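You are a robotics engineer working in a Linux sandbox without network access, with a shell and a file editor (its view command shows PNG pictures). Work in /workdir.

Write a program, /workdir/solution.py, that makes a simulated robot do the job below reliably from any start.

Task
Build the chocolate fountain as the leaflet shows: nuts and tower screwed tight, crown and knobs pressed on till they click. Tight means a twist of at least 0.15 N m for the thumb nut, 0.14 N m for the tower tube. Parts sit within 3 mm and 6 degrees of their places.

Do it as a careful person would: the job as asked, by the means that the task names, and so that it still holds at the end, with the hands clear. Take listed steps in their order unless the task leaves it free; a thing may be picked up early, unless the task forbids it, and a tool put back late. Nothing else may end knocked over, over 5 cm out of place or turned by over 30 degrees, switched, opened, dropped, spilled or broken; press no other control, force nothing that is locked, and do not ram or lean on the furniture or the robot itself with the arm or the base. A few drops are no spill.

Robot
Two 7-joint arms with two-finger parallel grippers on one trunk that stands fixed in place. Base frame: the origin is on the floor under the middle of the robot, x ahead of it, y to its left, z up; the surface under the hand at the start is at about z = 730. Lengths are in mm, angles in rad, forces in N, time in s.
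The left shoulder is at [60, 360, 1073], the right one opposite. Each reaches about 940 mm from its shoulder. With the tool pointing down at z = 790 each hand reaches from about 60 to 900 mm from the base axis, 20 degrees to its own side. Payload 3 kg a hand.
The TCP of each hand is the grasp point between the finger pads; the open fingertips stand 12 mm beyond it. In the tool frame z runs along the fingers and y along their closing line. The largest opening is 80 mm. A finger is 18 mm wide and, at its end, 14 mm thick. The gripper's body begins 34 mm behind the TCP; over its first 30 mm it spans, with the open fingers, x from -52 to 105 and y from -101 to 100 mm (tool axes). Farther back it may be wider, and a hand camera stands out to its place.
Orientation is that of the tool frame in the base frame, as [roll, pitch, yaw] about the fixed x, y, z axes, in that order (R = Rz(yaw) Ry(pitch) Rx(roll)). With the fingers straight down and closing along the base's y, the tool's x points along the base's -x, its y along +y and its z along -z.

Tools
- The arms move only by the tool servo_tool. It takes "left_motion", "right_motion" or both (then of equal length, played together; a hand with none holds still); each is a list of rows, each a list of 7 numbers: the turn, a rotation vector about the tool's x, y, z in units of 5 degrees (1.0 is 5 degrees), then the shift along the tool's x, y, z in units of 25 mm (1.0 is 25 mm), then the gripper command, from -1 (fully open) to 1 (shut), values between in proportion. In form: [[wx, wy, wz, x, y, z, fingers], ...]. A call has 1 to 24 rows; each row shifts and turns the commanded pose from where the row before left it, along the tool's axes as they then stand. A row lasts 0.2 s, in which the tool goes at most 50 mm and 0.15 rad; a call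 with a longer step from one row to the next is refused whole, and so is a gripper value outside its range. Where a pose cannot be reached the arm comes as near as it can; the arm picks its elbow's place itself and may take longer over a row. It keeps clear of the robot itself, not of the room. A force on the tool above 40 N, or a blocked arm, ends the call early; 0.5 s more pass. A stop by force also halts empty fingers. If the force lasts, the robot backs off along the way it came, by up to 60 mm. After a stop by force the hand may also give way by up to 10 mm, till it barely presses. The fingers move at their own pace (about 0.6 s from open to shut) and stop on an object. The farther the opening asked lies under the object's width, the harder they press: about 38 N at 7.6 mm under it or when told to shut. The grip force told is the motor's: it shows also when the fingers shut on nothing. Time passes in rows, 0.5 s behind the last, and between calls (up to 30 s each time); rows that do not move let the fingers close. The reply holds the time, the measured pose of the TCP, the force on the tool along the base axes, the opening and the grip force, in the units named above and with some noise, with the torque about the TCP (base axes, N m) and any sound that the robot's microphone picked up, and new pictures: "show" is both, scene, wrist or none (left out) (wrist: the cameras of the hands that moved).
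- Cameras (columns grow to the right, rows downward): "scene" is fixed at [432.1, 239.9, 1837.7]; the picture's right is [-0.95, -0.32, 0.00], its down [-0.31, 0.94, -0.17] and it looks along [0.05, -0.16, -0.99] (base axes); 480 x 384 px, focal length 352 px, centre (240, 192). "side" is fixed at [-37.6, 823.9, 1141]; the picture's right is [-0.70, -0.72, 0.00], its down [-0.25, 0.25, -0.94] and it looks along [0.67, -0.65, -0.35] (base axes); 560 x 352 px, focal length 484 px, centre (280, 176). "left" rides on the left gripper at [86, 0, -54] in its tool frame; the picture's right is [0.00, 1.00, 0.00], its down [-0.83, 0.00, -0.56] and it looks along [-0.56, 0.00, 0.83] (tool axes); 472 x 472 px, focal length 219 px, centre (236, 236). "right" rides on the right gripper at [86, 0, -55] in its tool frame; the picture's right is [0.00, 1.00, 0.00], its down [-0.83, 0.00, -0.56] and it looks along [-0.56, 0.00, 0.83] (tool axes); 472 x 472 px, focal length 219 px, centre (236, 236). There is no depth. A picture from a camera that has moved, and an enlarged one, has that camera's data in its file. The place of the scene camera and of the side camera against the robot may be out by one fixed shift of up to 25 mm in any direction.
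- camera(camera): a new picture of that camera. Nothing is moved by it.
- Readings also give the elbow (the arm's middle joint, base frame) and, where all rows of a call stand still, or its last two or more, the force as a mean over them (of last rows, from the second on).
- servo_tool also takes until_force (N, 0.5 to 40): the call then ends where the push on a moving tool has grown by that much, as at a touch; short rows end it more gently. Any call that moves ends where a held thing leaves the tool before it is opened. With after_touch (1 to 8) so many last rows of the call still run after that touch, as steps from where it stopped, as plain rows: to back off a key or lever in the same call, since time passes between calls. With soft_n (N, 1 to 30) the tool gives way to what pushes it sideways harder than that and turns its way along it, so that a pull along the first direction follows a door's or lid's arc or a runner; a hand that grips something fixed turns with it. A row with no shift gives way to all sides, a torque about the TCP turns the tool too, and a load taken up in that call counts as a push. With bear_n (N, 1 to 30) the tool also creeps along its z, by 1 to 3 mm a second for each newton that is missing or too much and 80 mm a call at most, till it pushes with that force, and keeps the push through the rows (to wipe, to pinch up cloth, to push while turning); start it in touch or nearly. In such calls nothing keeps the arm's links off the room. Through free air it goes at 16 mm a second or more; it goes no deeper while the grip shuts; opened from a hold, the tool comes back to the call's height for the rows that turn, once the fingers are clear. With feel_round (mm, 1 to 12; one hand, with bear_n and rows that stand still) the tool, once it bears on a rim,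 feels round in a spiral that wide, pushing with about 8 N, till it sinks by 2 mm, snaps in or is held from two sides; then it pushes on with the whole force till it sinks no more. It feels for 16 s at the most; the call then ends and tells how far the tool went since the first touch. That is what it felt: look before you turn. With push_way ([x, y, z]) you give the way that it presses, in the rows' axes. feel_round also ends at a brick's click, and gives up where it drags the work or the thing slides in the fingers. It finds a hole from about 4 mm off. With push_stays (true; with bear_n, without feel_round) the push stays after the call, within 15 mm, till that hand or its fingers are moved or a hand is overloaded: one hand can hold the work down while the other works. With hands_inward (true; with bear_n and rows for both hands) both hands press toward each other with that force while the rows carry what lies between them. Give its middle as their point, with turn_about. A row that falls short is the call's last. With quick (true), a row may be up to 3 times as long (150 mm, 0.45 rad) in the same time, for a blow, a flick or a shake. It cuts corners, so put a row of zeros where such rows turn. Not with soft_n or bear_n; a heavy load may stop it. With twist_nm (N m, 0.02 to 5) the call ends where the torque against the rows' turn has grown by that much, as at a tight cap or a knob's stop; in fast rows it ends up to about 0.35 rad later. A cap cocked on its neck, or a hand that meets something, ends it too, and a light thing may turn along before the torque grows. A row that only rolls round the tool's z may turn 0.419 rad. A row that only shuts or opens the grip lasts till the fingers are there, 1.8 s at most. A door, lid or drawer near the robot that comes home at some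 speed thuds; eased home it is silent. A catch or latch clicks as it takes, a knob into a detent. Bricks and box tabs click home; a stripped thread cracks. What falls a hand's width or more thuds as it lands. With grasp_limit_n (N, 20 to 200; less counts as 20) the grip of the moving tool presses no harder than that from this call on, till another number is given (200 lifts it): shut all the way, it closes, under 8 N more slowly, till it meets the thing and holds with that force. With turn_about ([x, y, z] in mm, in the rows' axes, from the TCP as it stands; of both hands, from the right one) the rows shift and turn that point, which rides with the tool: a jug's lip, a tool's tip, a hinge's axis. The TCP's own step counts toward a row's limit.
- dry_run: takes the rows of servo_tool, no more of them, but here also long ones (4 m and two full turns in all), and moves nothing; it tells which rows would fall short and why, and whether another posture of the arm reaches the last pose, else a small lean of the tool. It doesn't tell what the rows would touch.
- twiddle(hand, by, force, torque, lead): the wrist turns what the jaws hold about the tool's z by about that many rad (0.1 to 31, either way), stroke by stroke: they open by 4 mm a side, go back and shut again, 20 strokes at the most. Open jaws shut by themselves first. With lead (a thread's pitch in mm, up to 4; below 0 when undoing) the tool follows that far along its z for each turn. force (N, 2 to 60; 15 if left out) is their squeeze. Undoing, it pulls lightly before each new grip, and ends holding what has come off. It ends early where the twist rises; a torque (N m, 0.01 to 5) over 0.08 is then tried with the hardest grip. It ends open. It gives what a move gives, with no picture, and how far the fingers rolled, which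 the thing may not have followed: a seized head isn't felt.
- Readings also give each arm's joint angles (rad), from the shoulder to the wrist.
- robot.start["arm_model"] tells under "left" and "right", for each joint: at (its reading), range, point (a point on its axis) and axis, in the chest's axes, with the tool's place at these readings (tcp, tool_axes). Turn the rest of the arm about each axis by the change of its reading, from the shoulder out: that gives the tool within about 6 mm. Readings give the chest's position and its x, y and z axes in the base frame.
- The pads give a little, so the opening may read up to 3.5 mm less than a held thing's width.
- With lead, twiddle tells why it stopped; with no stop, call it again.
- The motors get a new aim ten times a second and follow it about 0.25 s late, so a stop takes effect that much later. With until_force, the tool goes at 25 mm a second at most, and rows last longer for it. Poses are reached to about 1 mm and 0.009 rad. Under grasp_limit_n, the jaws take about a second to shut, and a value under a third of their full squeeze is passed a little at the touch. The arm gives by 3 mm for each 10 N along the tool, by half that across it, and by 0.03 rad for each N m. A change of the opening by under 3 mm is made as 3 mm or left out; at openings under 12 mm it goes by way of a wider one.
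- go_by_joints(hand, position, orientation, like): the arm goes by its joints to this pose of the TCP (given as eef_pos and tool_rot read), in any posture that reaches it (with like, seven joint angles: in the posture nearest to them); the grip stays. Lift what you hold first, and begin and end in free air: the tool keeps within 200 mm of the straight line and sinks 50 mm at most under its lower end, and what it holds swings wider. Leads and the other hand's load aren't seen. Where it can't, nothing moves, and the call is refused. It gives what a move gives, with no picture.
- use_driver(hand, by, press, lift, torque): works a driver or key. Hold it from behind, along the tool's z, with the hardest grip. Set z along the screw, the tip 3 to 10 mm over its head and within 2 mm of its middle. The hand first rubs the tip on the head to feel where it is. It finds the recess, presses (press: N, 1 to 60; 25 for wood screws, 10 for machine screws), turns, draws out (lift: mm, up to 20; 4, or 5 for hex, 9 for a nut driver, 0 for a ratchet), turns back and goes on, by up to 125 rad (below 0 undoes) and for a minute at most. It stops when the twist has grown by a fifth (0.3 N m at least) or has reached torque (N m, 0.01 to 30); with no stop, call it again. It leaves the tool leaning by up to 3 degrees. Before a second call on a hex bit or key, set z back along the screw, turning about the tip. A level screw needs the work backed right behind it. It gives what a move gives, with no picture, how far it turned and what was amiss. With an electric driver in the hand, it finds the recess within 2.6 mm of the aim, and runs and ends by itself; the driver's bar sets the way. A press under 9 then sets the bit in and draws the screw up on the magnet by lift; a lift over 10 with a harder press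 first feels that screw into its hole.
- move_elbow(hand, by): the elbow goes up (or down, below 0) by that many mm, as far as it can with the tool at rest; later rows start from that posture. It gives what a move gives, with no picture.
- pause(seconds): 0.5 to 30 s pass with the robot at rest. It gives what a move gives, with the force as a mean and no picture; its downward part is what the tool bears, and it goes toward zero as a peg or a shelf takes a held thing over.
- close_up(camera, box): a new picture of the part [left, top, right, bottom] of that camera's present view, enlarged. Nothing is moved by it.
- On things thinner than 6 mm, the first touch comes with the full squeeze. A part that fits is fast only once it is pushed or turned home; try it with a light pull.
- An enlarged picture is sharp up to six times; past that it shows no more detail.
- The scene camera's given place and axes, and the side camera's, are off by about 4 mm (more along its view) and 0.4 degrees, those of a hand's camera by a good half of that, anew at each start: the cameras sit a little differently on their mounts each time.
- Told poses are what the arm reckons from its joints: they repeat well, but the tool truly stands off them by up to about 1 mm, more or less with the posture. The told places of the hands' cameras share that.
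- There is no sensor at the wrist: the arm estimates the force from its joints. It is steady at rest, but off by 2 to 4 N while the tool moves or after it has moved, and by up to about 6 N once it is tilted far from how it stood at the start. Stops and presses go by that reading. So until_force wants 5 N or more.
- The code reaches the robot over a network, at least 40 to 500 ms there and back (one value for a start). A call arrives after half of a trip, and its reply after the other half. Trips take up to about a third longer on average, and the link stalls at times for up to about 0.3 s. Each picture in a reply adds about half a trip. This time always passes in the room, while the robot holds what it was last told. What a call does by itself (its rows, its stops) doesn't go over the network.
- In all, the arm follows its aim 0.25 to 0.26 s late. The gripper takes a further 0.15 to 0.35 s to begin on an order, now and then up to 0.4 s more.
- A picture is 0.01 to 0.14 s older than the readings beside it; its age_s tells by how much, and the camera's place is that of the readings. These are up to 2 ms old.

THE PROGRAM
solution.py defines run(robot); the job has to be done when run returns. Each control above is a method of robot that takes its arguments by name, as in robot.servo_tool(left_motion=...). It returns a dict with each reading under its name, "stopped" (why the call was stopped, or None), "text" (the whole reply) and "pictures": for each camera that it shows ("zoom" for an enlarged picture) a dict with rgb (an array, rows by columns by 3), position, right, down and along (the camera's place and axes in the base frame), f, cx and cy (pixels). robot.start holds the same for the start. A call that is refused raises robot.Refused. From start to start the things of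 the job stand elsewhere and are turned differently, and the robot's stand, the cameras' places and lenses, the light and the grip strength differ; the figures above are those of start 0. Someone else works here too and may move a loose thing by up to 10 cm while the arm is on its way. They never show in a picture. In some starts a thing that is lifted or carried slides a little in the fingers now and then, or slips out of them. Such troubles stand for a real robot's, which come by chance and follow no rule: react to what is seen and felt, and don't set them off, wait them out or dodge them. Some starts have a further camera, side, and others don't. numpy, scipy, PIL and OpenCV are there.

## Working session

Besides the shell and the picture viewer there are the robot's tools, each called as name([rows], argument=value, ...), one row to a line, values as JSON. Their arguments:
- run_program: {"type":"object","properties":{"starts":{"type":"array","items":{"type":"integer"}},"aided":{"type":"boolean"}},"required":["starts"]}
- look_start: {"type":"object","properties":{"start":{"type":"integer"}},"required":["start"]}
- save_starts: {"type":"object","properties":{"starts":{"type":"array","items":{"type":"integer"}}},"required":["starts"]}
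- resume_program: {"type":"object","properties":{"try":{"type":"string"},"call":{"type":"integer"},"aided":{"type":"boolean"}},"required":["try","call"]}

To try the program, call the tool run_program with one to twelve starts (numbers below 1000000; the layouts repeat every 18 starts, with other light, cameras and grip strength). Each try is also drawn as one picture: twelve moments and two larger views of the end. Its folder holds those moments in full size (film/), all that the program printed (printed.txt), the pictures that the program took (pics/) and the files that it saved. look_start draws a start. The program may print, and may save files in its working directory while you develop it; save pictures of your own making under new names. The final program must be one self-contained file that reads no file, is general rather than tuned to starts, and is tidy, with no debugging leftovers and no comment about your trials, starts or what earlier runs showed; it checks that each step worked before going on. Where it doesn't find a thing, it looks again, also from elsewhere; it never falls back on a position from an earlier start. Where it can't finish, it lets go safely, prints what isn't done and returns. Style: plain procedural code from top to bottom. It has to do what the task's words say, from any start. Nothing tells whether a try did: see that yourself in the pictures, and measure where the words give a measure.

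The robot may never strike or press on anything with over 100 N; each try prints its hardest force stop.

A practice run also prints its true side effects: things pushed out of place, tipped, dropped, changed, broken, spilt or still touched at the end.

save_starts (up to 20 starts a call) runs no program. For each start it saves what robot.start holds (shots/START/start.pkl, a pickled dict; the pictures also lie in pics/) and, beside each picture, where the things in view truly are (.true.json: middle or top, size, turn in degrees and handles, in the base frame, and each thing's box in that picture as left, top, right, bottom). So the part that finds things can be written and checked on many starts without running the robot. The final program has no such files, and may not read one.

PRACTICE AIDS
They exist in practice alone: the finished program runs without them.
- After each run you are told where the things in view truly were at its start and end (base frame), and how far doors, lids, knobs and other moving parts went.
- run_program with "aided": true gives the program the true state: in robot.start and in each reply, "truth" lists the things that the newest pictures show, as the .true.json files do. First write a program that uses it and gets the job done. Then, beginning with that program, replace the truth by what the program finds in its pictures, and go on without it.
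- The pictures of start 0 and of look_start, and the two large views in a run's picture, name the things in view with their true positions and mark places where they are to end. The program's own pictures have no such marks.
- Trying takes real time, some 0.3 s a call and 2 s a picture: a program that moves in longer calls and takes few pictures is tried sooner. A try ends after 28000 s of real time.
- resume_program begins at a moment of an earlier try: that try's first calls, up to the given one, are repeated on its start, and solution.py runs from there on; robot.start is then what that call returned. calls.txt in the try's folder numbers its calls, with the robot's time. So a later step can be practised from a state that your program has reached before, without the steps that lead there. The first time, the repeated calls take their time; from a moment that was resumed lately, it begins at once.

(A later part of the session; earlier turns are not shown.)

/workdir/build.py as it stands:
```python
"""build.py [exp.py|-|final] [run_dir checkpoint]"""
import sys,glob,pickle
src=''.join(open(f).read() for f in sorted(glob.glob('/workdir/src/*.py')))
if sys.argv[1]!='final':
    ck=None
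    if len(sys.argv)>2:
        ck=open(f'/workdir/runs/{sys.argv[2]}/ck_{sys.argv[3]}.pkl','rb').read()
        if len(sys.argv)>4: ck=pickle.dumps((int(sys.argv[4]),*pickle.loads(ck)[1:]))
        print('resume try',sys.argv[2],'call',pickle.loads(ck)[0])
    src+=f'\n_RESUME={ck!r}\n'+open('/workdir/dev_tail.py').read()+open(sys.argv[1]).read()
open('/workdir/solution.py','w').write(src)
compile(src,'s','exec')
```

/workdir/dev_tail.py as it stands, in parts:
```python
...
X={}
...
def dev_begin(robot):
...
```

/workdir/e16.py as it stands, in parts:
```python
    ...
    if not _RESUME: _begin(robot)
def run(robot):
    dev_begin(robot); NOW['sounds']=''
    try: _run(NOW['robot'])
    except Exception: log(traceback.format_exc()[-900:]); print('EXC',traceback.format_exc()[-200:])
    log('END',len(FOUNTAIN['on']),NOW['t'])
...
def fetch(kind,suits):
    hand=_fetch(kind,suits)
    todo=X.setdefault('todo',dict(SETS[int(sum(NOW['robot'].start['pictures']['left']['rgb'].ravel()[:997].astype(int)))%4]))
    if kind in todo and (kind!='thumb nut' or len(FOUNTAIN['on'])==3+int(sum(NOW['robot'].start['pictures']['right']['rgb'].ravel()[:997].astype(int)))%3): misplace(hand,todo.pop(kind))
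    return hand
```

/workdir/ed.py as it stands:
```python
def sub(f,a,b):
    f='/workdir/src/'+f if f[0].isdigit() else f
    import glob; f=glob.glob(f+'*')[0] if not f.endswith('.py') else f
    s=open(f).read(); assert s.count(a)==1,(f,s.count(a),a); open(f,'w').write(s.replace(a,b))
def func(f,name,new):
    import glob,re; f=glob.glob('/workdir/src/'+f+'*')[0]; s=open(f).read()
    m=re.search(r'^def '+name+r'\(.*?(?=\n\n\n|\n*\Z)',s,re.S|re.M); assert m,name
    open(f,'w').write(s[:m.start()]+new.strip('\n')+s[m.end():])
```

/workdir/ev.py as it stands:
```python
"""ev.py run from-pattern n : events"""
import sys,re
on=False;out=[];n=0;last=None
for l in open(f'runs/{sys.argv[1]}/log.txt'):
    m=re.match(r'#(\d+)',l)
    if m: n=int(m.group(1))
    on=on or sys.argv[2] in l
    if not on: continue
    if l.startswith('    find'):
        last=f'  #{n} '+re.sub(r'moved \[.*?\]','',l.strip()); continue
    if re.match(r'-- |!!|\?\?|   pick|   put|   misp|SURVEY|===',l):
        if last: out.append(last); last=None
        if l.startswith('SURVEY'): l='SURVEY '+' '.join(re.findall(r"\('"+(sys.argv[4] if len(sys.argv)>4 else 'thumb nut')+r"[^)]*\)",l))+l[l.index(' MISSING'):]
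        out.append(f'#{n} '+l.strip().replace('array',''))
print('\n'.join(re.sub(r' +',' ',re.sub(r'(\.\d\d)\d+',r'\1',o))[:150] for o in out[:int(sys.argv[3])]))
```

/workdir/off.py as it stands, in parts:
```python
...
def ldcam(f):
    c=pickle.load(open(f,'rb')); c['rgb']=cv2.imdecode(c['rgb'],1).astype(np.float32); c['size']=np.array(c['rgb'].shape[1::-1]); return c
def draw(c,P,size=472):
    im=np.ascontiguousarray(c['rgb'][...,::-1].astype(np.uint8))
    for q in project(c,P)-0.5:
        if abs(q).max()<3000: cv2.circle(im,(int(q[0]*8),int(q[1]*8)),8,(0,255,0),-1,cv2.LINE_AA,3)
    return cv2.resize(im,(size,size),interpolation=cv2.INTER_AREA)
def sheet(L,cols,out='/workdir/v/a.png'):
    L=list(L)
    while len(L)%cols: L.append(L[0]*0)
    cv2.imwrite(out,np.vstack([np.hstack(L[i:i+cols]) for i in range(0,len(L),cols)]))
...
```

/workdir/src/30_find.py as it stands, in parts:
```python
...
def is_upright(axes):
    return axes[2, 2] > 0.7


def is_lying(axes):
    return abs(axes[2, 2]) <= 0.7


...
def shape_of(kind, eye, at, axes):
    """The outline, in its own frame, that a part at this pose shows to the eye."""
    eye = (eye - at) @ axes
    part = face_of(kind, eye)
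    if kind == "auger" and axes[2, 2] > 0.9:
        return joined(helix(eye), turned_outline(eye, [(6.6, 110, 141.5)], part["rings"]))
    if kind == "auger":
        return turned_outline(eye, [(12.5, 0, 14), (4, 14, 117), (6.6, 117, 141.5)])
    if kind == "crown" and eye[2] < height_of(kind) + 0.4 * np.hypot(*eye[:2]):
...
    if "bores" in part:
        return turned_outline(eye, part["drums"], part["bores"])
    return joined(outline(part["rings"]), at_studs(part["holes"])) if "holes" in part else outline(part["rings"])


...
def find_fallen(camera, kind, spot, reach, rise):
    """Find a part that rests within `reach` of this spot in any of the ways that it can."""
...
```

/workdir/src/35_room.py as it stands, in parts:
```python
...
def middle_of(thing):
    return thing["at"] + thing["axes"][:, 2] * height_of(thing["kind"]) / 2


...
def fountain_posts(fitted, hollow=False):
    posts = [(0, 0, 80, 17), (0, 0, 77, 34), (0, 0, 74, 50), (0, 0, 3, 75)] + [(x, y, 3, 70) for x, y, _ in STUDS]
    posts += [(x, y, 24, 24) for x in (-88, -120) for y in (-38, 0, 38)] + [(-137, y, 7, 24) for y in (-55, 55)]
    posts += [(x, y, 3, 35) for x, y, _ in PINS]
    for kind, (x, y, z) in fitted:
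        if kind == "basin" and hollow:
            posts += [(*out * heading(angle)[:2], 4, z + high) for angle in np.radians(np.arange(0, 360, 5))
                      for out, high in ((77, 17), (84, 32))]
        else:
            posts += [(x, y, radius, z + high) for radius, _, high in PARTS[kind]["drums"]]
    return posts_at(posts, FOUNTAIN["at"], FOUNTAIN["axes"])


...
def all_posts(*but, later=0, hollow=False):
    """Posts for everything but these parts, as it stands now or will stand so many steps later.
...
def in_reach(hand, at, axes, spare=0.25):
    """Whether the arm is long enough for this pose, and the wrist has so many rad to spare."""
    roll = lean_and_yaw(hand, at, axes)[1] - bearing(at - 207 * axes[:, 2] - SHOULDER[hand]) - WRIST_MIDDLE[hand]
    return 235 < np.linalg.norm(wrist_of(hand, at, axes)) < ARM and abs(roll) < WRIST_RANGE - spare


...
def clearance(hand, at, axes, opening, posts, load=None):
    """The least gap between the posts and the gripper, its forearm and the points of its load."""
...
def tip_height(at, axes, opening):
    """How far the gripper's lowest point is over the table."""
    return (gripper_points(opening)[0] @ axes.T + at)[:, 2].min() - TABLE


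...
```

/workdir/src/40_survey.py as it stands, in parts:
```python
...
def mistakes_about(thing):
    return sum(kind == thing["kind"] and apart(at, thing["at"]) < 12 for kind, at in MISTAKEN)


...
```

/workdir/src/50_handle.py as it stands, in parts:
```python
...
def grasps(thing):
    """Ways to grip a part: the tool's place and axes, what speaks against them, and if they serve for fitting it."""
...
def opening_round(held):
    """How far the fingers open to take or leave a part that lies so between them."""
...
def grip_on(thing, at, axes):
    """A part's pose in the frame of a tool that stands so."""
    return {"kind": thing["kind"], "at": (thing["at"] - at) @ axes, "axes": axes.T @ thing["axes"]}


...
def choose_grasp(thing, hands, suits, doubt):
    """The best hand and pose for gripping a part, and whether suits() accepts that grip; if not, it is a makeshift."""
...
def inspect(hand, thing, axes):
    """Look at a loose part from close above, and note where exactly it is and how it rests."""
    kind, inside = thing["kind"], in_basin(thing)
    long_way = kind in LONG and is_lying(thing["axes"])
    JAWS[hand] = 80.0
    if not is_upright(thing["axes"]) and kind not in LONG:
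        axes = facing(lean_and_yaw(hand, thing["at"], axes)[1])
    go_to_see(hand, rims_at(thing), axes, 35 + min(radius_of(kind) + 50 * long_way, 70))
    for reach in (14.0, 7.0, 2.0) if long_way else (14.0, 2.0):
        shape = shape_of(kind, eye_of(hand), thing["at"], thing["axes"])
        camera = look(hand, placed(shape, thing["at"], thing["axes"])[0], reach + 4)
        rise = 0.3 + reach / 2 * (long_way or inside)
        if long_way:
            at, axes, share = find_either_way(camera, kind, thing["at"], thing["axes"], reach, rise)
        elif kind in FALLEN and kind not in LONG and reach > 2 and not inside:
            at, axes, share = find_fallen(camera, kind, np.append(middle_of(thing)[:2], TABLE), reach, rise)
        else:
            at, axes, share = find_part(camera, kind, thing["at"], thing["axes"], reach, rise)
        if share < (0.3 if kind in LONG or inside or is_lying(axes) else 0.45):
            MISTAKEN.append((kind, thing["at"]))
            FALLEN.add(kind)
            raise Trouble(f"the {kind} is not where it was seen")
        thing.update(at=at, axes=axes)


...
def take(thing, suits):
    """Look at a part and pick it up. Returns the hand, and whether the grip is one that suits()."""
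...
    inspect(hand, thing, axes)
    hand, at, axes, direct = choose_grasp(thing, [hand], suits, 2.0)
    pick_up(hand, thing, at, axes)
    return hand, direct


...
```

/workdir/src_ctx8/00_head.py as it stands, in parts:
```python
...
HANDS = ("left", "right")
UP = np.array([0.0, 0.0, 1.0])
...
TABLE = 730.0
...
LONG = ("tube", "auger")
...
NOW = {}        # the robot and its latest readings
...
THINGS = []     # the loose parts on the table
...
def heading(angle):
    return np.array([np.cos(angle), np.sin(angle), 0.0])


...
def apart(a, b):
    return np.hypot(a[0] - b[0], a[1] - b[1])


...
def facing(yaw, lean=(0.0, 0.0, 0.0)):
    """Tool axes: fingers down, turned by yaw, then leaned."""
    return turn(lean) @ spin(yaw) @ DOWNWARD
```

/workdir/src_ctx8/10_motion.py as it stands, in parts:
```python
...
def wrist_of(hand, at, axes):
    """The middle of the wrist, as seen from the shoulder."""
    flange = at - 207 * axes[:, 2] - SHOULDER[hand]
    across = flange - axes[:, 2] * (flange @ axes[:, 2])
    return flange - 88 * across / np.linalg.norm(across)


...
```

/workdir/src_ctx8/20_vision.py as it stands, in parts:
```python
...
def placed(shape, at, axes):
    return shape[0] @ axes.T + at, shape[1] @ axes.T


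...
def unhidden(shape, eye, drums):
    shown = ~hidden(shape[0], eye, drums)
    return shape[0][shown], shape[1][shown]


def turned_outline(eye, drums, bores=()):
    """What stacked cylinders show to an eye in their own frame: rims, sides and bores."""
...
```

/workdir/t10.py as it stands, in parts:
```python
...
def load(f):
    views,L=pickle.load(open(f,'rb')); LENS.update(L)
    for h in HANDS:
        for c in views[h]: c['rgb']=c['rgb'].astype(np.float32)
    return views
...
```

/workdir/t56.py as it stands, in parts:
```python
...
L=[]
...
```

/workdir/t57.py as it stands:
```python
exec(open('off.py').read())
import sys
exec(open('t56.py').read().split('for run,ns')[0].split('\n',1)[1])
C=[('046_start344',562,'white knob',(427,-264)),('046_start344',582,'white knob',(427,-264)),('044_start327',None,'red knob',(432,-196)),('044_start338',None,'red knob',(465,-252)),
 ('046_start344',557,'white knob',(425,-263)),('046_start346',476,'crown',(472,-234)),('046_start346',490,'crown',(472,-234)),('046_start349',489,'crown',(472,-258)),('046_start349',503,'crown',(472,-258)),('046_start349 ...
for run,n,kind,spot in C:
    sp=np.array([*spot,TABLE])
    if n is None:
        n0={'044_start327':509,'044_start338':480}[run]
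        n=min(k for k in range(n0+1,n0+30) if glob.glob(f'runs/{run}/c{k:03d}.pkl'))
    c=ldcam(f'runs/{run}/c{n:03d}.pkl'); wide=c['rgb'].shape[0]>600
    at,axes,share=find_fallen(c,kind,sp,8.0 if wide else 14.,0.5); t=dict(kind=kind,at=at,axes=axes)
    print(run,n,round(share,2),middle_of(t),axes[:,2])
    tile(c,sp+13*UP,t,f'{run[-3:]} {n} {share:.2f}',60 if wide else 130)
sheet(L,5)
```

View /workdir/v/a.png

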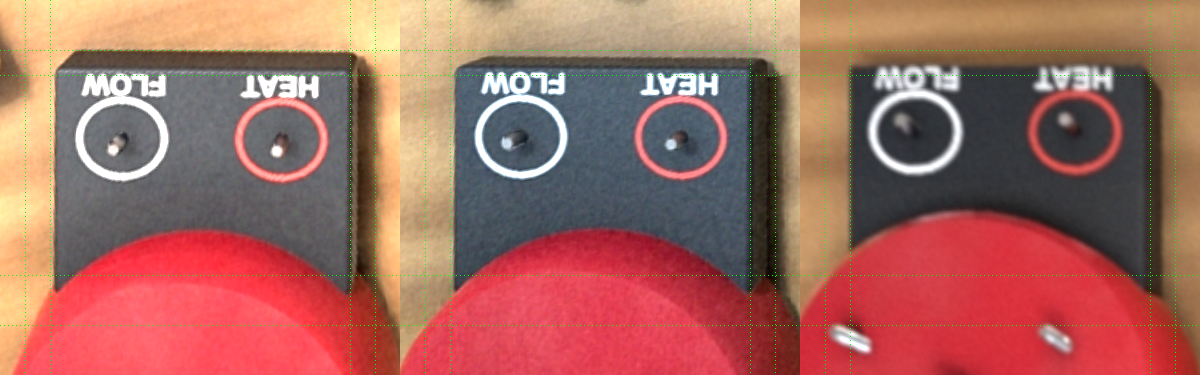

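```bash
cd /workdir && python3 - <<'E'
from ed import *
sub('35','''    posts += [(x, y, 24, 24) for x in (-88, -120) for y in (-38, 0, 38)] + [(-137, y, 7, 24) for y in (-55, 55)]
''','''    posts += [(x, y, 24, 24) for x in (-66, -93, -120) for y in (-37, 0, 37)] + [(-136, y, 7, 24) for y in (-54, 54)]
''')
E
python3 build.py e11.py 046_start341 slip 266
```

```text
resume try 046_start341 call 266
```

resume_program(try="046_start341", call=266)

```text
start 341: the program ran to its end; ended at 1501 s after 313 calls; force stops 0; side effects: none; picture: runs/049_start341/film.png
truly, at the start (base frame, mm): fountain base middle [689.0, 94.0, 767.0], turned -106.0 degrees; fountain basin middle [546.0, 309.0, 746.0], turned -90.0 degrees; shaft seal middle [526.0, 129.0, 734.0], turned 27.0 degrees; tower foot middle [755.0, 300.0, 741.0], turned 146.0 degrees; auger middle [729.0, -147.0, 814.0], turned -89.0 degrees; large tier middle [768.0, 452.0, 743.0], turned -84.0 degrees; spacer sleeve middle [453.0, 474.0, 737.0], turned -168.0 degrees; medium tier middle [589.0, -273.0, 742.0], turned -175.0 degrees; spacer sleeve middle [588.0, 481.0, 737.0], turned -105.0 degrees; small tier middle [462.0, -247.0, 741.0], turned 146.0 degrees; thumb nut middle [475.0, 58.0, 745.0], turned 73.0 degrees; thumb nut middle [641.0, -67.0, 745.0], turned -38.0 degrees; thumb nut middle [461.0, -37.0, 745.0], turned -74.0 degrees; tower tube middle [568.0, -21.0, 750.0], turned 8.0 degrees; crown middle [537.0, -81.0, 745.0], turned -22.0 degrees; heat knob middle [547.0, -153.0, 739.0], turned 9.0 degrees
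truly, at the end (base frame, mm): fountain base middle [689.0, 94.0, 767.0], turned -107.0 degrees; fountain basin middle [719.0, 86.0, 796.0], turned 12.0 degrees; tower foot middle [710.0, 78.0, 794.0], turned 132.0 degrees; auger middle [718.0, 84.0, 863.0], turned 104.0 degrees; large tier middle [718.0, 86.0, 835.0], turned -85.0 degrees; spacer sleeve middle [718.0, 85.0, 855.0], turned -166.0 degrees; medium tier middle [719.0, 85.0, 864.0], turned -6.0 degrees; spacer sleeve middle [718.0, 86.0, 883.0], turned -121.0 degrees; small tier middle [718.0, 85.0, 893.0], turned 148.0 degrees; thumb nut middle [709.0, 128.0, 807.0], turned 131.0 degrees; thumb nut middle [686.0, 55.0, 807.0], turned -81.0 degrees; thumb nut middle [760.0, 72.0, 802.0], turned -109.0 degrees; tower tube middle [718.0, 86.0, 854.0], turned 59.0 degrees; crown middle [718.0, 86.0, 922.0], turned -23.0 degrees; heat knob middle [619.0, 150.0, 763.0], turned 23.0 degrees; flow knob middle [818.0, -41.0, 739.0], turned -13.0 degrees
the auger could not be lifted
the medium tier could not be lifted
the sleeve is not where it was seen
the white knob is not where it was seen
no hand can get at the white knob
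EXC aise
                         ~~~~^^^
  File "solution.py", line 1894, in note
    if X['n']>=7: raise RuntimeError('dev stop')
                  ^^^^^^^^^^^^^^^^^^^^^^^^^^^^^^
RuntimeError: dev stop
```

```bash
cd /workdir && python3 ev.py 049_start341 '' 26 auger | cut -c1-110
```

```text
#282 SURVEY ('auger', [668.0, -59.0], 0.7) MISSING []
#282 -- auger t 865.1
 #284 find auger [568.66 43.25 741.86] share 0.44
#288 pick auger right [649.9 -44.43 753.48] lean 0.33 room 2.3
#296 !! TROUBLE the auger could not be lifted
#297 -- (again auger [666.2 -57.32 781.79] )
#297 -- (again found False [] )
#311 SURVEY ('auger', [662.0, -64.0], 0.69) MISSING []
#311 -- auger t 950.4
 #313 find auger [566.55 42.03 743.36] share 0.5
#317 pick auger left [567.39 35.99 753.24] lean 0.62 room 2.9
#322 -- (set down auger )
#327 put at [440.13 39.77 730.05]
 #329 find auger [449.17 24.96 730. ] share 0.46
#332 pick auger left [448.66 24.68 870. ] lean 0.0 room 40.0
#350 === checkpoint 08 call 351
#350 -- large tier t 1029.1
 #353 find large tier [767.43 452.04 730. ] share 0.94
#356 pick large tier left [767.43 452.04 759. ] lean 0.0 room 40.0
#369 === checkpoint 09 call 370
#369 -- sleeve t 1061.3
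 #372 find sleeve [451.8 473.44 730. ] share 0.99
#375 pick sleeve left [451.8 473.44 745. ] lean 0.0 room 40.0
#390 === checkpoint 10 call 391
#390 -- medium tier t 1095.0
 #394 find medium tier [ 588.41 -272.4 730.06] share 0.8
```

```bash
cd /workdir && python3 ev.py 049_start341 'medium tier could' 60 'white knob' | grep -v -E "checkpoint|find|pick|again" | cut -c1-120; grep -E "^SURVEY" runs/046_start341/log.txt | head -1 | grep -o "('white knob[^)]*)"; grep "find white" runs/049_start341/log.txt | tail -3 | cut -c1-100; ls runs/049_start341/ck_*| tr '\n' ' '
```

```text
#401 !! TROUBLE the medium tier could not be lifted
#416 SURVEY ('white knob', [791.0, -91.0], 0.86) MISSING []
#416 -- medium tier t 1156.0
#435 -- sleeve t 1191.2
#438 !! TROUBLE the sleeve is not where it was seen
#454 SURVEY ('white knob', [791.0, -90.0], 0.87) MISSING []
#454 -- sleeve t 1236.4
#472 -- small tier t 1266.1
#491 -- crown t 1297.2
#510 -- red knob t 1327.7
#537 -- white knob t 1368.4
#541 !! TROUBLE the white knob is not where it was seen
#557 SURVEY ('white knob', [818.0, -42.0], 1.08) MISSING []
#557 -- white knob t 1433.8
#559 !! TROUBLE no hand can get at the white knob
#576 SURVEY ('white knob', [496.0, -472.0], 0.56) MISSING []
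#576 -- white knob t 1497.1
#578 !! TROUBLE the white knob is not where it was seen
('white knob', [794.0, -96.0], 0.8)
    find white knob [ 484.24 -484.44  742.27] moved [-0.01 -0.2   0.  ] share 0.1
    find white knob [ 477.36 -484.93  742.27] moved [-0.01  0.04 -0.  ] share 0.12
    find white knob [ 497.21 -487.15  730.16] moved [-0.3  -1.94 -0.14] share 0.0
runs/049_start341/ck_08.pkl runs/049_start341/ck_09.pkl runs/049_start341/ck_10.pkl runs/049_start341/ck_11.pkl runs/049_start341/ck_12.pkl runs/049_start341/ck_13.pkl runs/049_start341/ck_14.pkl runs/049_start341/ck_15.pkl 
```

```bash
cd /workdir && grep -E "^#55[89] " runs/049_start341/log.txt | cut -c1-260;  grep -E "^#53[89] |^#54[01] " runs/049_start341/log.txt | cut -c1-100; cat > t62.py <<'E'
exec(open('off.py').read())
n,st,now=pickle.load(open('runs/049_start341/ck_15.pkl','rb'))
for k,v in st.items():
    if k=='X': continue
    g=globals()[k]; g.clear(); g.extend(v) if isinstance(g,list) else g.update(v)
NOW.update(now); THINGS.clear()
t=dict(kind='white knob',at=np.array([818,-42,730.]),axes=np.eye(3))
posts=all_posts(t); R=[]
for a,A,c,f in grasps(t):
    h=grip_on(t,a,A); o=opening_round(h)
    for hand in HANDS:
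        if in_reach(hand,a,A) and in_reach(hand,a+45*UP,A): R.append((round(float(clearance(hand,a,A,o,posts)),1),round(float(tip_height(a,A,o)),1),hand[0],A[:,2].round(2).tolist(),A[:,0].round(2).tolist(),round(c)))
print(len(R))
for r in sorted(R,reverse=True)[:7]: print(r)
print([np.round(p).tolist() for p in posts if apart(p,t['at'])<130 and p[3]>750][:14])
E
python3 t62.py
```

```text
#558 dry every row is in reach
#559 servo right=19 t1439 [823.5 -89.7 795.8] F[-2.  -0.8  0.5] M[ 0.01 -0.02  0.14] o79.6 g0.0 j[0.3 1.1 0.2] 
#539 servo left=15 t1374 [ 381.1  520.  1061.9] F[-0.2  0.3 -1.5] M[ 0.01  0.02 -0.04] o36.9 g0.0 j[
#540 dry every row is in reach
#541 servo right=18 t1379 [808.5 -95.6 794.8] F[-0.9 -1.4  0. ] M[0.1  0.07 0.06] o79.6 g0.1 j[0.3 1
168
(-1.7, 10.0, 'r', [0.26, -0.15, -0.96], [0.83, -0.48, 0.3], 14)
(-2.3, 10.0, 'r', [0.08, 0.29, -0.96], [-0.25, -0.92, -0.3], 14)
(-2.3, 6.0, 'r', [0.08, 0.29, -0.96], [-0.25, -0.92, -0.3], 8)
(-2.5, 10.0, 'r', [0.0, 0.7, -0.71], [0.0, 0.71, 0.7], 26)
(-2.5, 6.0, 'r', [0.0, 0.7, -0.71], [0.0, 0.71, 0.7], 20)
(-2.7, 10.0, 'r', [0.14, 0.5, -0.85], [-0.22, -0.82, -0.52], 20)
(-2.7, 6.0, 'r', [0.14, 0.5, -0.85], [-0.22, -0.82, -0.52], 14)
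[[702.0, -90.0, 4.0, 764.0], [702.0, -78.0, 4.0, 754.0], [702.0, -66.0, 4.0, 754.0], [702.0, -54.0, 4.0, 754.0], [702.0, -42.0, 4.0, 754.0], [714.0, -114.0, 4.0, 756.0], [714.0, -102.0, 4.0, 754.0], [714.0, -90.0, 4.0, 754.0], [714.0, -78.0, 4.0, 754.0], [714.0, -66.0, 4.0, 764.0], [714.0, -54.0, 4.0, 764.0], [714.0, -42.0, 4.0, 754.0], [726.0, -126.0, 4.0, 773.0], [726.0, -90.0, 4.0, 757.0]]
```

```bash
cd /workdir && cat >> t62.py <<'E'
print('----')
import collections
C=collections.Counter()
for a,A,c,f in grasps(t):
    if in_reach('right',a,A) and in_reach('right',a+45*UP,A) and c<15:
        g=[clearance('right',a,A,37,posts[i:i+1]) for i in range(len(posts))]; i=int(np.argmin(g))
        C[(tuple(posts[i].round().tolist()),round(float(np.arccos(-A[2,2])),1),round(g[i]/5)*5)]+=1
for k,v in C.most_common(12): print(k,v)
print([round(float(np.linalg.norm(wrist_of('right',np.array([818,-42,748.]),facing(0,l*np.cross(heading(0.4),UP))))),1) for l in (0,.1,.2,.3)])
E
python3 t62.py | sed -n '/----/,$p'
```

```text
----
((719.0, 87.0, 88.0, 812.0), 0.3, -25) 7
((719.0, 87.0, 88.0, 812.0), 0.3, -20) 5
((719.0, 87.0, 88.0, 812.0), 0.5, -35) 4
((719.0, 87.0, 88.0, 812.0), 0.3, -30) 4
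((719.0, 87.0, 88.0, 812.0), 0.3, -5) 4
((719.0, 87.0, 88.0, 812.0), 0.5, -10) 3
((719.0, 87.0, 88.0, 812.0), 0.5, -30) 2
((719.0, 87.0, 88.0, 812.0), 0.5, -15) 2
((870.0, -42.0, 4.0, 800.0), 0.3, 0) 2
((719.0, 87.0, 88.0, 812.0), 0.3, -15) 1
((858.0, -66.0, 4.0, 783.0), 0.5, -5) 1
((846.0, -18.0, 4.0, 756.0), 0.3, 0) 1
[743.4, 725.1, 708.5, 693.9]
```

```bash
cd /workdir && python3 - <<'E'
from ed import *
sub('50','''choose_grasp(thing, [hand], suits, 2.0)''','''choose_grasp(thing, [hand], suits, 2.0 + 4 * mistakes_about(thing))''')
s=open('e16.py').read().replace("def run(robot):\n    dev_begin(robot);","def run(robot):\n    dev_begin(robot); X['n']=3;")
open('e17.py','w').write(s)
E
python3 build.py e17.py 046_start349 13
```

```text
resume try 046_start349 call 462
```

resume_program(try="046_start349", call=462)

```text
start 349: the program ran to its end; ended at 1219 s after 23 calls; force stops 0; side effects: fountain crown is still touched; picture: runs/050_start349/film.png
truly, at the start (base frame, mm): fountain base middle [589.0, -8.0, 767.0], turned 86.0 degrees; fountain basin middle [446.0, 209.0, 746.0], turned -90.0 degrees; shaft seal middle [328.0, 144.0, 734.0], turned 175.0 degrees; tower foot middle [674.0, 161.0, 741.0], turned -110.0 degrees; auger middle [595.0, -258.0, 814.0], turned -65.0 degrees; large tier middle [640.0, 352.0, 743.0], turned 66.0 degrees; spacer sleeve middle [375.0, 363.0, 737.0], turned 107.0 degrees; medium tier middle [498.0, -383.0, 742.0], turned -105.0 degrees; spacer sleeve middle [443.0, 381.0, 737.0], turned 92.0 degrees; small tier middle [353.0, -215.0, 741.0], turned -35.0 degrees; thumb nut middle [403.0, -132.0, 745.0], turned -99.0 degrees; thumb nut middle [408.0, 72.0, 745.0], turned 96.0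 degrees; thumb nut middle [429.0, 11.0, 745.0], turned -24.0 degrees; tower tube middle [675.0, -353.0, 750.0], turned -79.0 degrees; crown middle [453.0, -270.0, 745.0], turned -178.0 degrees; heat knob middle [334.0, -319.0, 739.0], turned -88.0 degrees
truly, at the end (base frame, mm): fountain base middle [587.0, -9.0, 767.0], turned 85.0 degrees; fountain basin middle [556.0, -5.0, 796.0], turned -155.0 degrees; shaft seal middle [556.0, -6.0, 787.0], turned 98.0 degrees; tower foot middle [561.0, -16.0, 794.0], turned -155.0 degrees; auger middle [557.0, -6.0, 863.0], turned -44.0 degrees; large tier middle [557.0, -6.0, 835.0], turned 65.0 degrees; spacer sleeve middle [557.0, -6.0, 855.0], turned 102.0 degrees; medium tier middle [557.0, -6.0, 864.0], turned -79.0 degrees; spacer sleeve middle [557.0, -6.0, 883.0], turned 73.0 degrees; small tier middle [556.0, -6.0, 893.0], turned -24.0 degrees; thumb nut middle [581.0, 29.0, 807.0], turned 15.0 degrees; thumb nut middle [574.0, -47.0, 807.0], turned 59.0 degrees; thumb nut middle [512.0, -3.0, 802.0], turned -62.0 degrees; tower tube middle [556.0, -6.0, 854.0], turned -55.0 degrees; crown middle [452.0, -269.0, 785.0], turned -178.0 degrees; heat knob middle [334.0, -319.0, 739.0], turned -88.0 degrees
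EXC dict(SETS[int(sum(NOW['robot'].start['pictures']['left']['rgb'].ravel()[:997].astype(int)))%4]))
                                               ~~~~~~~~~~~~~~~~~~~~~~~~~~~~~~^^^^^^^^
KeyError: 'left'
```

```bash
cd /workdir && python3 ev.py 050_start349 '' 26 crown | cut -c1-110; python3 build.py e17.py 046_start344 15
```

```text
#476 SURVEY ('crown', [455.0, -268.0], 0.89) MISSING []
#476 -- crown t 1208.5
 #478 find crown [ 453.48 -269.25 729.94] share 0.79
#481 pick crown right [ 453.48 -269.25 757.94] lean 0.0 room 40.0
resume try 046_start344 call 509
```

```bash
cd /workdir && python3 - <<'E'
s=open('e17.py').read()
s=s.replace("todo=X.setdefault('todo',dict(","todo=X['todo'] if 'todo' in X else X.setdefault('todo',dict(")
open('e17.py','w').write(s)
E
python3 build.py e17.py 046_start349 13
```

```text
resume try 046_start349 call 462
```

resume_program(try="046_start349", call=462)

```text
start 349: the program ran to its end; ended at 1511 s after 118 calls; force stops 0; side effects: none; picture: runs/051_start349/film.png
truly, at the start (base frame, mm): fountain base middle [589.0, -8.0, 767.0], turned 86.0 degrees; fountain basin middle [446.0, 209.0, 746.0], turned -90.0 degrees; shaft seal middle [328.0, 144.0, 734.0], turned 175.0 degrees; tower foot middle [674.0, 161.0, 741.0], turned -110.0 degrees; auger middle [595.0, -258.0, 814.0], turned -65.0 degrees; large tier middle [640.0, 352.0, 743.0], turned 66.0 degrees; spacer sleeve middle [375.0, 363.0, 737.0], turned 107.0 degrees; medium tier middle [498.0, -383.0, 742.0], turned -105.0 degrees; spacer sleeve middle [443.0, 381.0, 737.0], turned 92.0 degrees; small tier middle [353.0, -215.0, 741.0], turned -35.0 degrees; thumb nut middle [403.0, -132.0, 745.0], turned -99.0 degrees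; thumb nut middle [408.0, 72.0, 745.0], turned 96.0 degrees; thumb nut middle [429.0, 11.0, 745.0], turned -24.0 degrees; tower tube middle [675.0, -353.0, 750.0], turned -79.0 degrees; crown middle [453.0, -270.0, 745.0], turned -178.0 degrees; heat knob middle [334.0, -319.0, 739.0], turned -88.0 degrees
truly, at the end (base frame, mm): fountain base middle [587.0, -9.0, 767.0], turned 85.0 degrees; fountain basin middle [556.0, -5.0, 796.0], turned -155.0 degrees; tower foot middle [561.0, -16.0, 794.0], turned -155.0 degrees; auger middle [557.0, -6.0, 863.0], turned -44.0 degrees; large tier middle [557.0, -6.0, 835.0], turned 65.0 degrees; medium tier middle [557.0, -6.0, 864.0], turned -79.0 degrees; small tier middle [556.0, -6.0, 893.0], turned -24.0 degrees; thumb nut middle [581.0, 29.0, 807.0], turned 15.0 degrees; thumb nut middle [574.0, -47.0, 807.0], turned 59.0 degrees; thumb nut middle [512.0, -3.0, 802.0], turned -62.0 degrees; tower tube middle [556.0, -6.0, 854.0], turned -55.0 degrees; crown middle [471.0, -264.0, 754.0], turned -128.0 degrees; heat knob middle [334.0, -319.0, 739.0], turned -88.0 degrees; flow knob middle [341.0, -112.0, 739.0], turned 159.0 degrees; drying stand middle [578.0, -221.0, 752.0], turned -65.0 degrees; fondue bowl middle [501.0, -515.0, 750.0], turned 90.0 degrees
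truly, parts that move: light switch rocker turns from -7 (shut) to 7 (open) degrees: 7 at the start, 7 to 7 on the way, 7 at the end
dev misplaced crown
the crown is not where it was seen
the crown is not where it was seen
the crown is not where it was seen
the crown is not where it was seen
EXC aise
                         ~~~~^^^
  File "solution.py", line 1894, in note
    if X['n']>=9: raise RuntimeError('dev stop')
                  ^^^^^^^^^^^^^^^^^^^^^^^^^^^^^^
RuntimeError: dev stop
```

```bash
cd /workdir && python3 ev.py 051_start349 'misplace' 26 crown | cut -c1-110; python3 build.py e17.py 046_start344 15
```

```text
#485 -- (misplace crown table )
#490 misplaced at [ 460. -260. 755.99]
#490 !! TROUBLE dev misplaced crown
#491 -- (again crown [ 460. -260. 755.99] )
#491 -- (again found False [] )
#505 SURVEY ('crown', [458.0, -260.0], 0.55) MISSING []
#505 -- crown t 1275.4
 #507 find crown [ 474.61 -268.99 752.74] share 0.07
#507 !! TROUBLE the crown is not where it was seen
#509 -- (again crown [ 460. -260. 755.99] )
#509 -- (again found False [] )
#523 SURVEY ('crown', [279.0, -340.0], 0.48) MISSING []
#523 -- crown t 1332.8
 #525 find crown [ 273.29 -348.5 760. ] share 0.07
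#525 !! TROUBLE the crown is not where it was seen
#527 -- (again crown [ 460. -260. 755.99] )
#527 -- (again found False [] )
#541 SURVEY ('crown', [458.0, -261.0], 0.55) MISSING []
#541 -- crown t 1390.5
 #543 find crown [ 477.96 -262.87 760. ] share 0.12
#543 !! TROUBLE the crown is not where it was seen
#545 -- (again crown [ 460. -260. 755.99] )
#545 -- (again found False [] )
#559 SURVEY ('crown', [458.0, -261.0], 0.47) MISSING []
#559 -- crown t 1449.2
 #561 find crown [ 467.99 -247.68 752.75] share 0.09
resume try 046_start344 call 509
```

resume_program(try="046_start344", call=509)

```text
start 344: the program ran to its end; ended at 1591 s after 143 calls; force stops 0; side effects: none; picture: runs/052_start344/film.png
truly, at the start (base frame, mm): fountain base middle [615.0, 40.0, 767.0], turned -100.0 degrees; fountain basin middle [496.0, 259.0, 746.0], turned -90.0 degrees; shaft seal middle [440.0, -64.0, 734.0], turned -67.0 degrees; tower foot middle [688.0, 240.0, 741.0], turned 68.0 degrees; auger middle [640.0, -191.0, 814.0], turned -77.0 degrees; large tier middle [746.0, 422.0, 743.0], turned 102.0 degrees; spacer sleeve middle [461.0, 399.0, 737.0], turned 167.0 degrees; medium tier middle [530.0, -321.0, 742.0], turned -35.0 degrees; spacer sleeve middle [388.0, 442.0, 737.0], turned -84.0 degrees; small tier middle [511.0, -147.0, 741.0], turned -69.0 degrees; thumb nut middle [452.0, 2.0, 745.0], turned 120.0 degrees; thumb nut middle [457.0, 60.0, 745.0], turned -161.0 degrees; thumb nut middle [389.0, -192.0, 745.0], turned 171.0 degrees; tower tube middle [847.0, -170.0, 750.0], turned -1.0 degrees; crown middle [777.0, -257.0, 745.0], turned 114.0 degrees; heat knob middle [407.0, -317.0, 739.0], turned 49.0 degrees
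truly, at the end (base frame, mm): fountain base middle [616.0, 40.0, 767.0], turned -100.0 degrees; fountain basin middle [646.0, 33.0, 796.0], turned -100.0 degrees; shaft seal middle [646.0, 34.0, 787.0], turned -63.0 degrees; tower foot middle [643.0, 44.0, 794.0], turned 20.0 degrees; auger middle [647.0, 35.0, 863.0], turned 69.0 degrees; large tier middle [647.0, 34.0, 835.0], turned 93.0 degrees; spacer sleeve middle [647.0, 34.0, 855.0], turned 167.0 degrees; medium tier middle [647.0, 34.0, 864.0], turned -31.0 degrees; spacer sleeve middle [647.0, 34.0, 883.0], turned -109.0 degrees; small tier middle [647.0, 34.0, 893.0], turned -82.0 degrees; thumb nut middle [689.0, 26.0, 802.0], turned 96.0 degrees; thumb nut middle [631.0, 76.0, 807.0], turned 88.0 degrees; thumb nut middle [618.0, 1.0, 807.0], turned 116.0 degrees; tower tube middle [647.0, 34.0, 854.0], turned 176.0 degrees; crown middle [647.0, 34.0, 922.0], turned 134.0 degrees; heat knob middle [540.0, 86.0, 763.0], turned -6.0 degrees
dev misplaced white knob
the white knob is not where it was seen
The fountain is built.
```

```bash
cd /workdir && python3 ev.py 052_start344 'misplace' 26 'white knob' | cut -c1-110
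```

```text
#532 -- (misplace white knob table )
#537 misplaced at [ 420. -260. 744.92]
#537 !! TROUBLE dev misplaced white knob
#538 -- (again white knob [ 420. -260. 744.92] )
#538 -- (again found False [] )
#552 SURVEY ('white knob', [420.0, -259.0], 0.62) MISSING []
#552 -- white knob t 1417.2
 #554 find white knob [ 435.76 -257.1 742.27] share 0.41
#557 pick white knob right [ 424.8 -258.06 746.34] lean 0.78 room 13.2
#562 -- (set down white knob )
#570 put at [ 420. -261.8 732.59]
 #594 find white knob [ 420.54 -259.07 747.06] share 0.44
#594 !! TROUBLE the white knob is not where it was seen
#614 SURVEY ('white knob', [421.0, -260.0], 1.17) MISSING []
#614 -- white knob t 1519.3
 #616 find white knob [ 420.7 -259.47 747.06] share 0.56
#619 pick white knob right [ 420.7 -259.47 747.06] lean 0.0 room 40.0
#624 ?? HOLD moved white knob [ 1.33 -0. -1.62] 0.3
#650 === checkpoint 16 call 651
```

```bash
cd /workdir && ls runs/051_start349/c5[0-6]*.pkl | sed 's/.*\///' | tr '\n' ' '; cat > t63.py <<'E'
exec(open('off.py').read())
exec(open('t56.py').read().split('for run,ns')[0].split('\n',1)[1])
for n in (508,544,562):
    c=ldcam(f'runs/051_start349/c{n:03d}.pkl'); sp=np.array([471,-264,TABLE])
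    at,axes,share=find_fallen(c,'crown',sp,14.,0.3); t=dict(kind='crown',at=at,axes=axes)
    print(n,round(share,2),middle_of(t),axes[:,2],c['rgb'].shape,c['f'])
    L.append(draw(c,placed(shape_of('crown',c['at'],at,axes),at,axes)[0],380))
sheet(L,3)
E
python3 t63.py
```

```text
c503.pkl c508.pkl c510.pkl c511.pkl c512.pkl c517.pkl c521.pkl c526.pkl c528.pkl c529.pkl c530.pkl c535.pkl c539.pkl c544.pkl c546.pkl c547.pkl c548.pkl c553.pkl c557.pkl c562.pkl c564.pkl c565.pkl c566.pkl 508 0.26 [ 471.78 -262.71  755.  ] [ 0.99 -0.04  0.15] (472, 472, 3) 614.1
544 0.23 [ 471.86 -262.21  754.95] [ 0.99 -0.04  0.15] (472, 472, 3) 611.6
562 0.24 [ 471.49 -262.64  754.96] [ 0.99 -0.04  0.15] (472, 472, 3) 619.7
```

View /workdir/v/a.png

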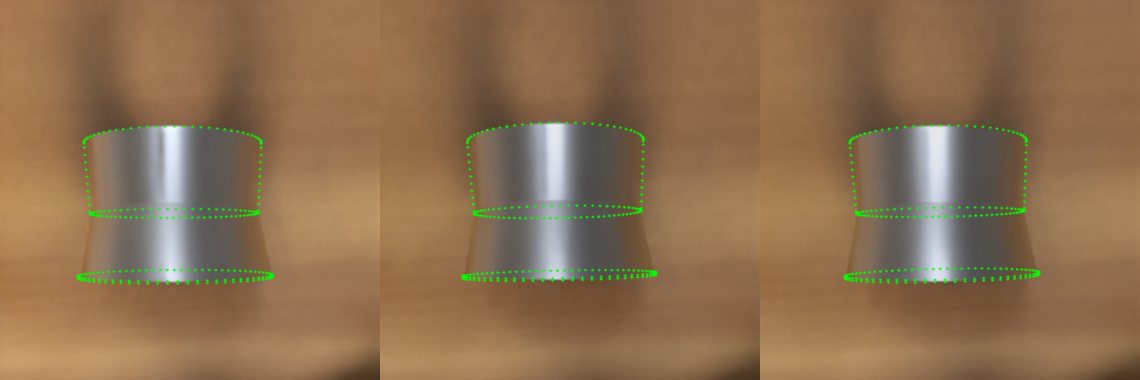

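```bash
cd /workdir && python3 - <<'E'
from ed import *
sub('30','''        return turned_outline(eye, [(21.5, 0, 15), (26, 29.5, 30)], [(22.9, 30)])
''','''        flare = [(22.8, 16, 29.9), (25.6, 27, 29.9)]
        return unhidden(turned_outline(eye, [(21.5, 0, 20)], part["rings"][:2]), eye, flare)
''')
E
python3 t63.py; sed -i 's/^C=\[.*$/C=[/' t57.py; python3 t57.py
```

```text
508 0.45 [ 471.8  -260.98  754.98] [ 0.99 -0.07  0.15] (472, 472, 3) 614.1
544 0.49 [ 471.77 -261.62  754.97] [ 0.99 -0.04  0.15] (472, 472, 3) 611.6
562 0.48 [ 471.48 -262.72  754.97] [ 0.99 -0.03  0.15] (472, 472, 3) 619.7
046_start344 557 0.5 [ 429.6  -268.6   742.27] [0.09 1.   0.  ]
046_start346 476 0.73 [ 472.49 -233.53  754.98] [0.95 0.28 0.15]
046_start346 490 0.8 [ 472.07 -233.95  754.98] [0.95 0.28 0.15]
046_start349 489 0.62 [ 473.56 -255.48  754.98] [0.89 0.43 0.15]
046_start349 503 0.68 [ 473.62 -257.1   754.98] [0.89 0.43 0.15]
046_start349 517 0.67 [ 474.28 -256.23  754.98] [0.89 0.43 0.15]
```

```bash
cd /workdir && python3 - <<'E'
from ed import *
sub('50','''kind in LONG or inside or is_lying(axes) else''','''kind in LONG or inside or not is_upright(axes) else''')
E
python3 build.py e17.py 046_start349 13
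```

```text
resume try 046_start349 call 462
```

resume_program(try="046_start349", call=462)

```text
start 349: the program ran to its end; ended at 1455 s after 138 calls; force stops 0; side effects: none; picture: runs/053_start349/film.png
truly, at the start (base frame, mm): fountain base middle [589.0, -8.0, 767.0], turned 86.0 degrees; fountain basin middle [446.0, 209.0, 746.0], turned -90.0 degrees; shaft seal middle [328.0, 144.0, 734.0], turned 175.0 degrees; tower foot middle [674.0, 161.0, 741.0], turned -110.0 degrees; auger middle [595.0, -258.0, 814.0], turned -65.0 degrees; large tier middle [640.0, 352.0, 743.0], turned 66.0 degrees; spacer sleeve middle [375.0, 363.0, 737.0], turned 107.0 degrees; medium tier middle [498.0, -383.0, 742.0], turned -105.0 degrees; spacer sleeve middle [443.0, 381.0, 737.0], turned 92.0 degrees; small tier middle [353.0, -215.0, 741.0], turned -35.0 degrees; thumb nut middle [403.0, -132.0, 745.0], turned -99.0 degrees; thumb nut middle [408.0, 72.0, 745.0], turned 96.0 degrees; thumb nut middle [429.0, 11.0, 745.0], turned -24.0 degrees; tower tube middle [675.0, -353.0, 750.0], turned -79.0 degrees; crown middle [453.0, -270.0, 745.0], turned -178.0 degrees; heat knob middle [334.0, -319.0, 739.0], turned -88.0 degrees
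truly, at the end (base frame, mm): fountain base middle [587.0, -9.0, 767.0], turned 85.0 degrees; fountain basin middle [556.0, -5.0, 796.0], turned -155.0 degrees; tower foot middle [561.0, -16.0, 794.0], turned -155.0 degrees; auger middle [557.0, -6.0, 863.0], turned -44.0 degrees; large tier middle [557.0, -7.0, 835.0], turned 65.0 degrees; medium tier middle [556.0, -6.0, 864.0], turned -74.0 degrees; small tier middle [556.0, -6.0, 893.0], turned -21.0 degrees; thumb nut middle [574.0, -47.0, 807.0], turned 59.0 degrees; thumb nut middle [512.0, -3.0, 802.0], turned -62.0 degrees; tower tube middle [556.0, -6.0, 854.0], turned -55.0 degrees; crown middle [556.0, -6.0, 922.0], turned 171.0 degrees; heat knob middle [667.0, -48.0, 763.0], turned -108.0 degrees; flow knob middle [672.0, 16.0, 763.0], turned 109.0 degrees; fondue fork middle [354.0, -538.0, 737.0], turned 0.0 degrees; fondue fork middle [404.0, -538.0, 737.0], turned 0.0 degrees; fondue bowl middle [501.0, -515.0, 750.0], turned 90.0 degrees
truly, parts that move: light switch rocker turns from -7 (shut) to 7 (open) degrees: 7 at the start, 7 to 7 on the way, 7 at the end
dev misplaced crown
the crown has slipped out of the fingers
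the right hand did not get where it was sent
The fountain is built.
```

```bash
cd /workdir && python3 ev.py 053_start349 'misplace' 26 crown | cut -c1-110
```

```text
#486 -- (misplace crown table )
#491 misplaced at [ 460. -260. 756.]
#491 !! TROUBLE dev misplaced crown
#492 -- (again crown [ 460. -260. 756.] )
#492 -- (again found False [] )
#506 SURVEY ('crown', [457.0, -260.0], 0.72) MISSING []
#506 -- crown t 1276.3
 #508 find crown [ 455.68 -262.4 752.66] share 0.54
#511 pick crown right [ 479.38 -263.43 756.29] lean 0.78 room 7.0
#515 !! TROUBLE the crown has slipped out of the fingers
#517 -- (again crown [ 455.67 -262.65 793.76] )
#517 -- (again found False [] )
#531 SURVEY ('crown', [467.0, -256.0], 1.13) MISSING []
#531 -- crown t 1340.0
 #533 find crown [ 466.48 -255.9 729.94] share 0.81
#536 pick crown right [ 466.48 -255.9 757.94] lean 0.0 room 40.0
#550 === checkpoint 14 call 551
#550 -- red knob t 1370.6
 #553 find red knob [ 334.78 -317.4 730.01] share 0.86
#556 pick red knob right [ 334.78 -317.4 750.13] lean 0.3 room 40.0
#573 === checkpoint 15 call 574
#573 -- white knob t 1407.1
 #576 find white knob [ 340.2 -110.25 730.06] share 0.77
#579 pick white knob right [ 340.2 -110.25 750.18] lean 0.3 room 40.0
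#598 === checkpoint 16 call 599
```

```bash
cd /workdir && grep -E "^#(51[3-7]|599|60[0-3]) " runs/053_start349/log.txt | cut -c1-330
```

```text
#513 servo right=9 until_force=9 t1288 [ 479.5 -263.6  755.4] F[1.9 2.3 2.8] M[-0.57  0.24  0.13] o63.7 g0.0 j[-0.2  0.7  0.4] 
#514 servo right=1 t1290 [ 479.5 -263.6  755.5] F[1.9 2.3 2.7] M[-0.57  0.25  0.12] o49.9 g21.3 j[-0.2  0.7  0.4] 
#515 servo right=3 t1291 [ 479.5 -263.6  796.6] F[1.2 1.7 4. ] M[-0.38  0.06 -0.03] o50.6 g0.1 j[-0.2  0.6  0.4] 
#516 servo right=12 t1292 [ 476.5 -269.7  802.5] F[2.2 1.  3.5] M[-0.38  0.2  -0.04] o0.0 g17.4 j[-0.3  0.6  0.4] stopped in row 1 (right hand): the held thing left the tool; the commanded pose is now the measured one
#517 servo right=11 t1294 [ 379.3 -519.7 1060.6] F[ 0.5  1.5 -0.4] M[-0.14  0.3   0.19] o0.0 g17.2 j[-0.6 -0.6  0.1] 
#600 servo right=21 t1455 [ 379.3 -521.4 1058. ] F[1.1 1.7 1.3] M[-0.31  0.39 -0.04] o37.1 g0.1 j[-0.8 -0.6  0.3] 
```

```bash
cd /workdir && python3 build.py final && cp solution.py final_054.py && cp -r src src_ctx9 && awk 'length>120' solution.py; python3 -m pyflakes solution.py 2>&1 | head; wc -l solution.py; grep -n -i -E "start [0-9]|trial|debug|open\(|pickle|truth|TODO" solution.py; diff final_p14.py solution.py | grep '^>' | cut -c1-122 | head -70
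```

```text
python3.13: No module named pyflakes
1816 solution.py
422:    trials = np.vstack([0 * spread, np.diag(spread) * 1e-3])
431:            misses = ((project(camera, posed(numbers + trials, found)[0]) - edges[found]) * normals[found]).sum(2)
>     if kind == "crown" and eye[2] < height_of(kind) + 0.4 * np.hypot(*eye[:2]):
>         flare = [(22.8, 16, 29.9), (25.6, 27, 29.9)]
>         return unhidden(turned_outline(eye, [(21.5, 0, 20)], part["rings"][:2]), eye, flare)
>     if "bores" in part:
>         return turned_outline(eye, part["drums"], part["bores"])
>     posts += [(x, y, 24, 24) for x in (-66, -93, -120) for y in (-37, 0, 37)] + [(-136, y, 7, 24) for y in (-54, 54)]
>     posts += [(x, y, 3, 35) for x, y, _ in PINS]
> def tip_height(at, axes, opening):
>     """How far the gripper's lowest point is over the table."""
>     return (gripper_points(opening)[0] @ axes.T + at)[:, 2].min() - TABLE
> 
> 
> def stray_parts(camera, view, kinds):
>     """Where parts of these kinds may have fallen: patches of their colour on the table that their outline fits."""
>         score = cv2.filter2D(match, -1, inner / inner.sum()) * cv2.filter2D(bare - match, -1, outer / outer.sum())
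>         for index in peaks(cv2.GaussianBlur(score, (0, 0), 2), 31, 0.15, 8):
>             at, axes, share = find_fallen(camera, kind, np.append(view["grid"][index][:2], TABLE), 8.0, 0.5)
>             found.append({"kind": kind, "at": at, "axes": axes, "score": share + 0.25 * score[index]})
>         again = any(other["kind"] == thing["kind"] and apart(middle_of(other), middle_of(thing)) < 15
>                     for other in before)
>     low += [thing for camera, view in cameras for thing in stray_parts(camera, view, strays)]
>         rolls += ((-0.33, 10.5), (0.33, 10.5)) * (kind == "auger")
>         levels = 58, 22, 76, 94, 104, 114, 10, height_of(kind) - 5
>         for z, way, lean, (roll, higher) in itertools.product(levels, (1, -1), leans, rolls):
>         head, middle, floor = height_of(kind) - 6, height_of(kind) / 2, rims_at(thing)[:, 2].min()
>         holds = (head, 0), (head, np.pi), (5, 0), (5, np.pi), (middle, np.pi / 2), (middle, -np.pi / 2)
>         for (z, way), lean, higher in itertools.product(holds, (0.9, 0.78, 0.0, 0.3, -0.3, 0.55), (0, 4)):
>             there = at + axes[:, 2] * z
>             there[2] = max(there[2], floor + tip_depth(lean) + 1.5) + higher
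>             rights_it = (z, way) == (head, 0) and lean > 0.7
>             cost = 20 - 20 * lean if rights_it else 50 + 25 * abs(lean) + 6 * (z != head)
> def is_end_to_end(held):
>     return bool(abs(held["axes"][1, 2]) > 0.7)
> 
> 
> def opening_round(held):
>     """How far the fingers open to take or leave a part that lies so between them."""
>     kind, level = held["kind"], -held["at"] @ held["axes"][:, 2]
>     if is_end_to_end(held):
>         return height_of(kind) + 14
>     radii = [radius for radius, low, high in PARTS[kind]["drums"] if low - 9 < level < high + 9]
>     return round(2 * max(radii)) + 12 if radii and "holes" not in PARTS[kind] else opening_for(kind)
> 
> 
> def open_grasps(thing, hands, posts, doubt=2.0):
>     """The grips of a part that are in reach and clear but for so many mm, each with its hand and the room round it."""
>             opening = opening_round(grip_on(thing, at, axes))
>             room = clearance(hand, at, axes, opening, posts)
>             if room > -doubt and tip_height(at, axes, opening) > 0:
> def choose_grasp(thing, hands, suits, doubt):
>     for hand, at, axes, cost, fits, room in open_grasps(thing, hands, all_posts(thing), doubt):
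>         if share < (0.3 if kind in LONG or inside or not is_upright(axes) else 0.45):
>     held, widths = grip_on(thing, at, axes), [PARTS[kind]["grip"][1]]
>         widths += [2 * radius for radius, _, _ in PARTS[kind]["drums"]] + [height_of(kind) + 2] * is_end_to_end(held)
>         set_jaws(hand, opening_round(held))
>     HELD[hand]["at"][1] = held["at"][1]
>     JAWS[hand] = opening_round(grip_on(thing, at, axes))
>     if is_end_to_end(held):
>         return facing(0) @ held["axes"]
>             short = max(1.5 - tip_height(at, axes, NOW[hand + "_opening"]), 0)
>                     or clearance(hand, at + (short + 5) * UP, axes, opening_round(held), posts, load_of(hand)) < 6):
>     hand, at, axes, _ = choose_grasp(thing, HANDS, suits, 10.0)
>     hand, at, axes, direct = choose_grasp(thing, [hand], suits, 2.0 + 4 * mistakes_about(thing))
```

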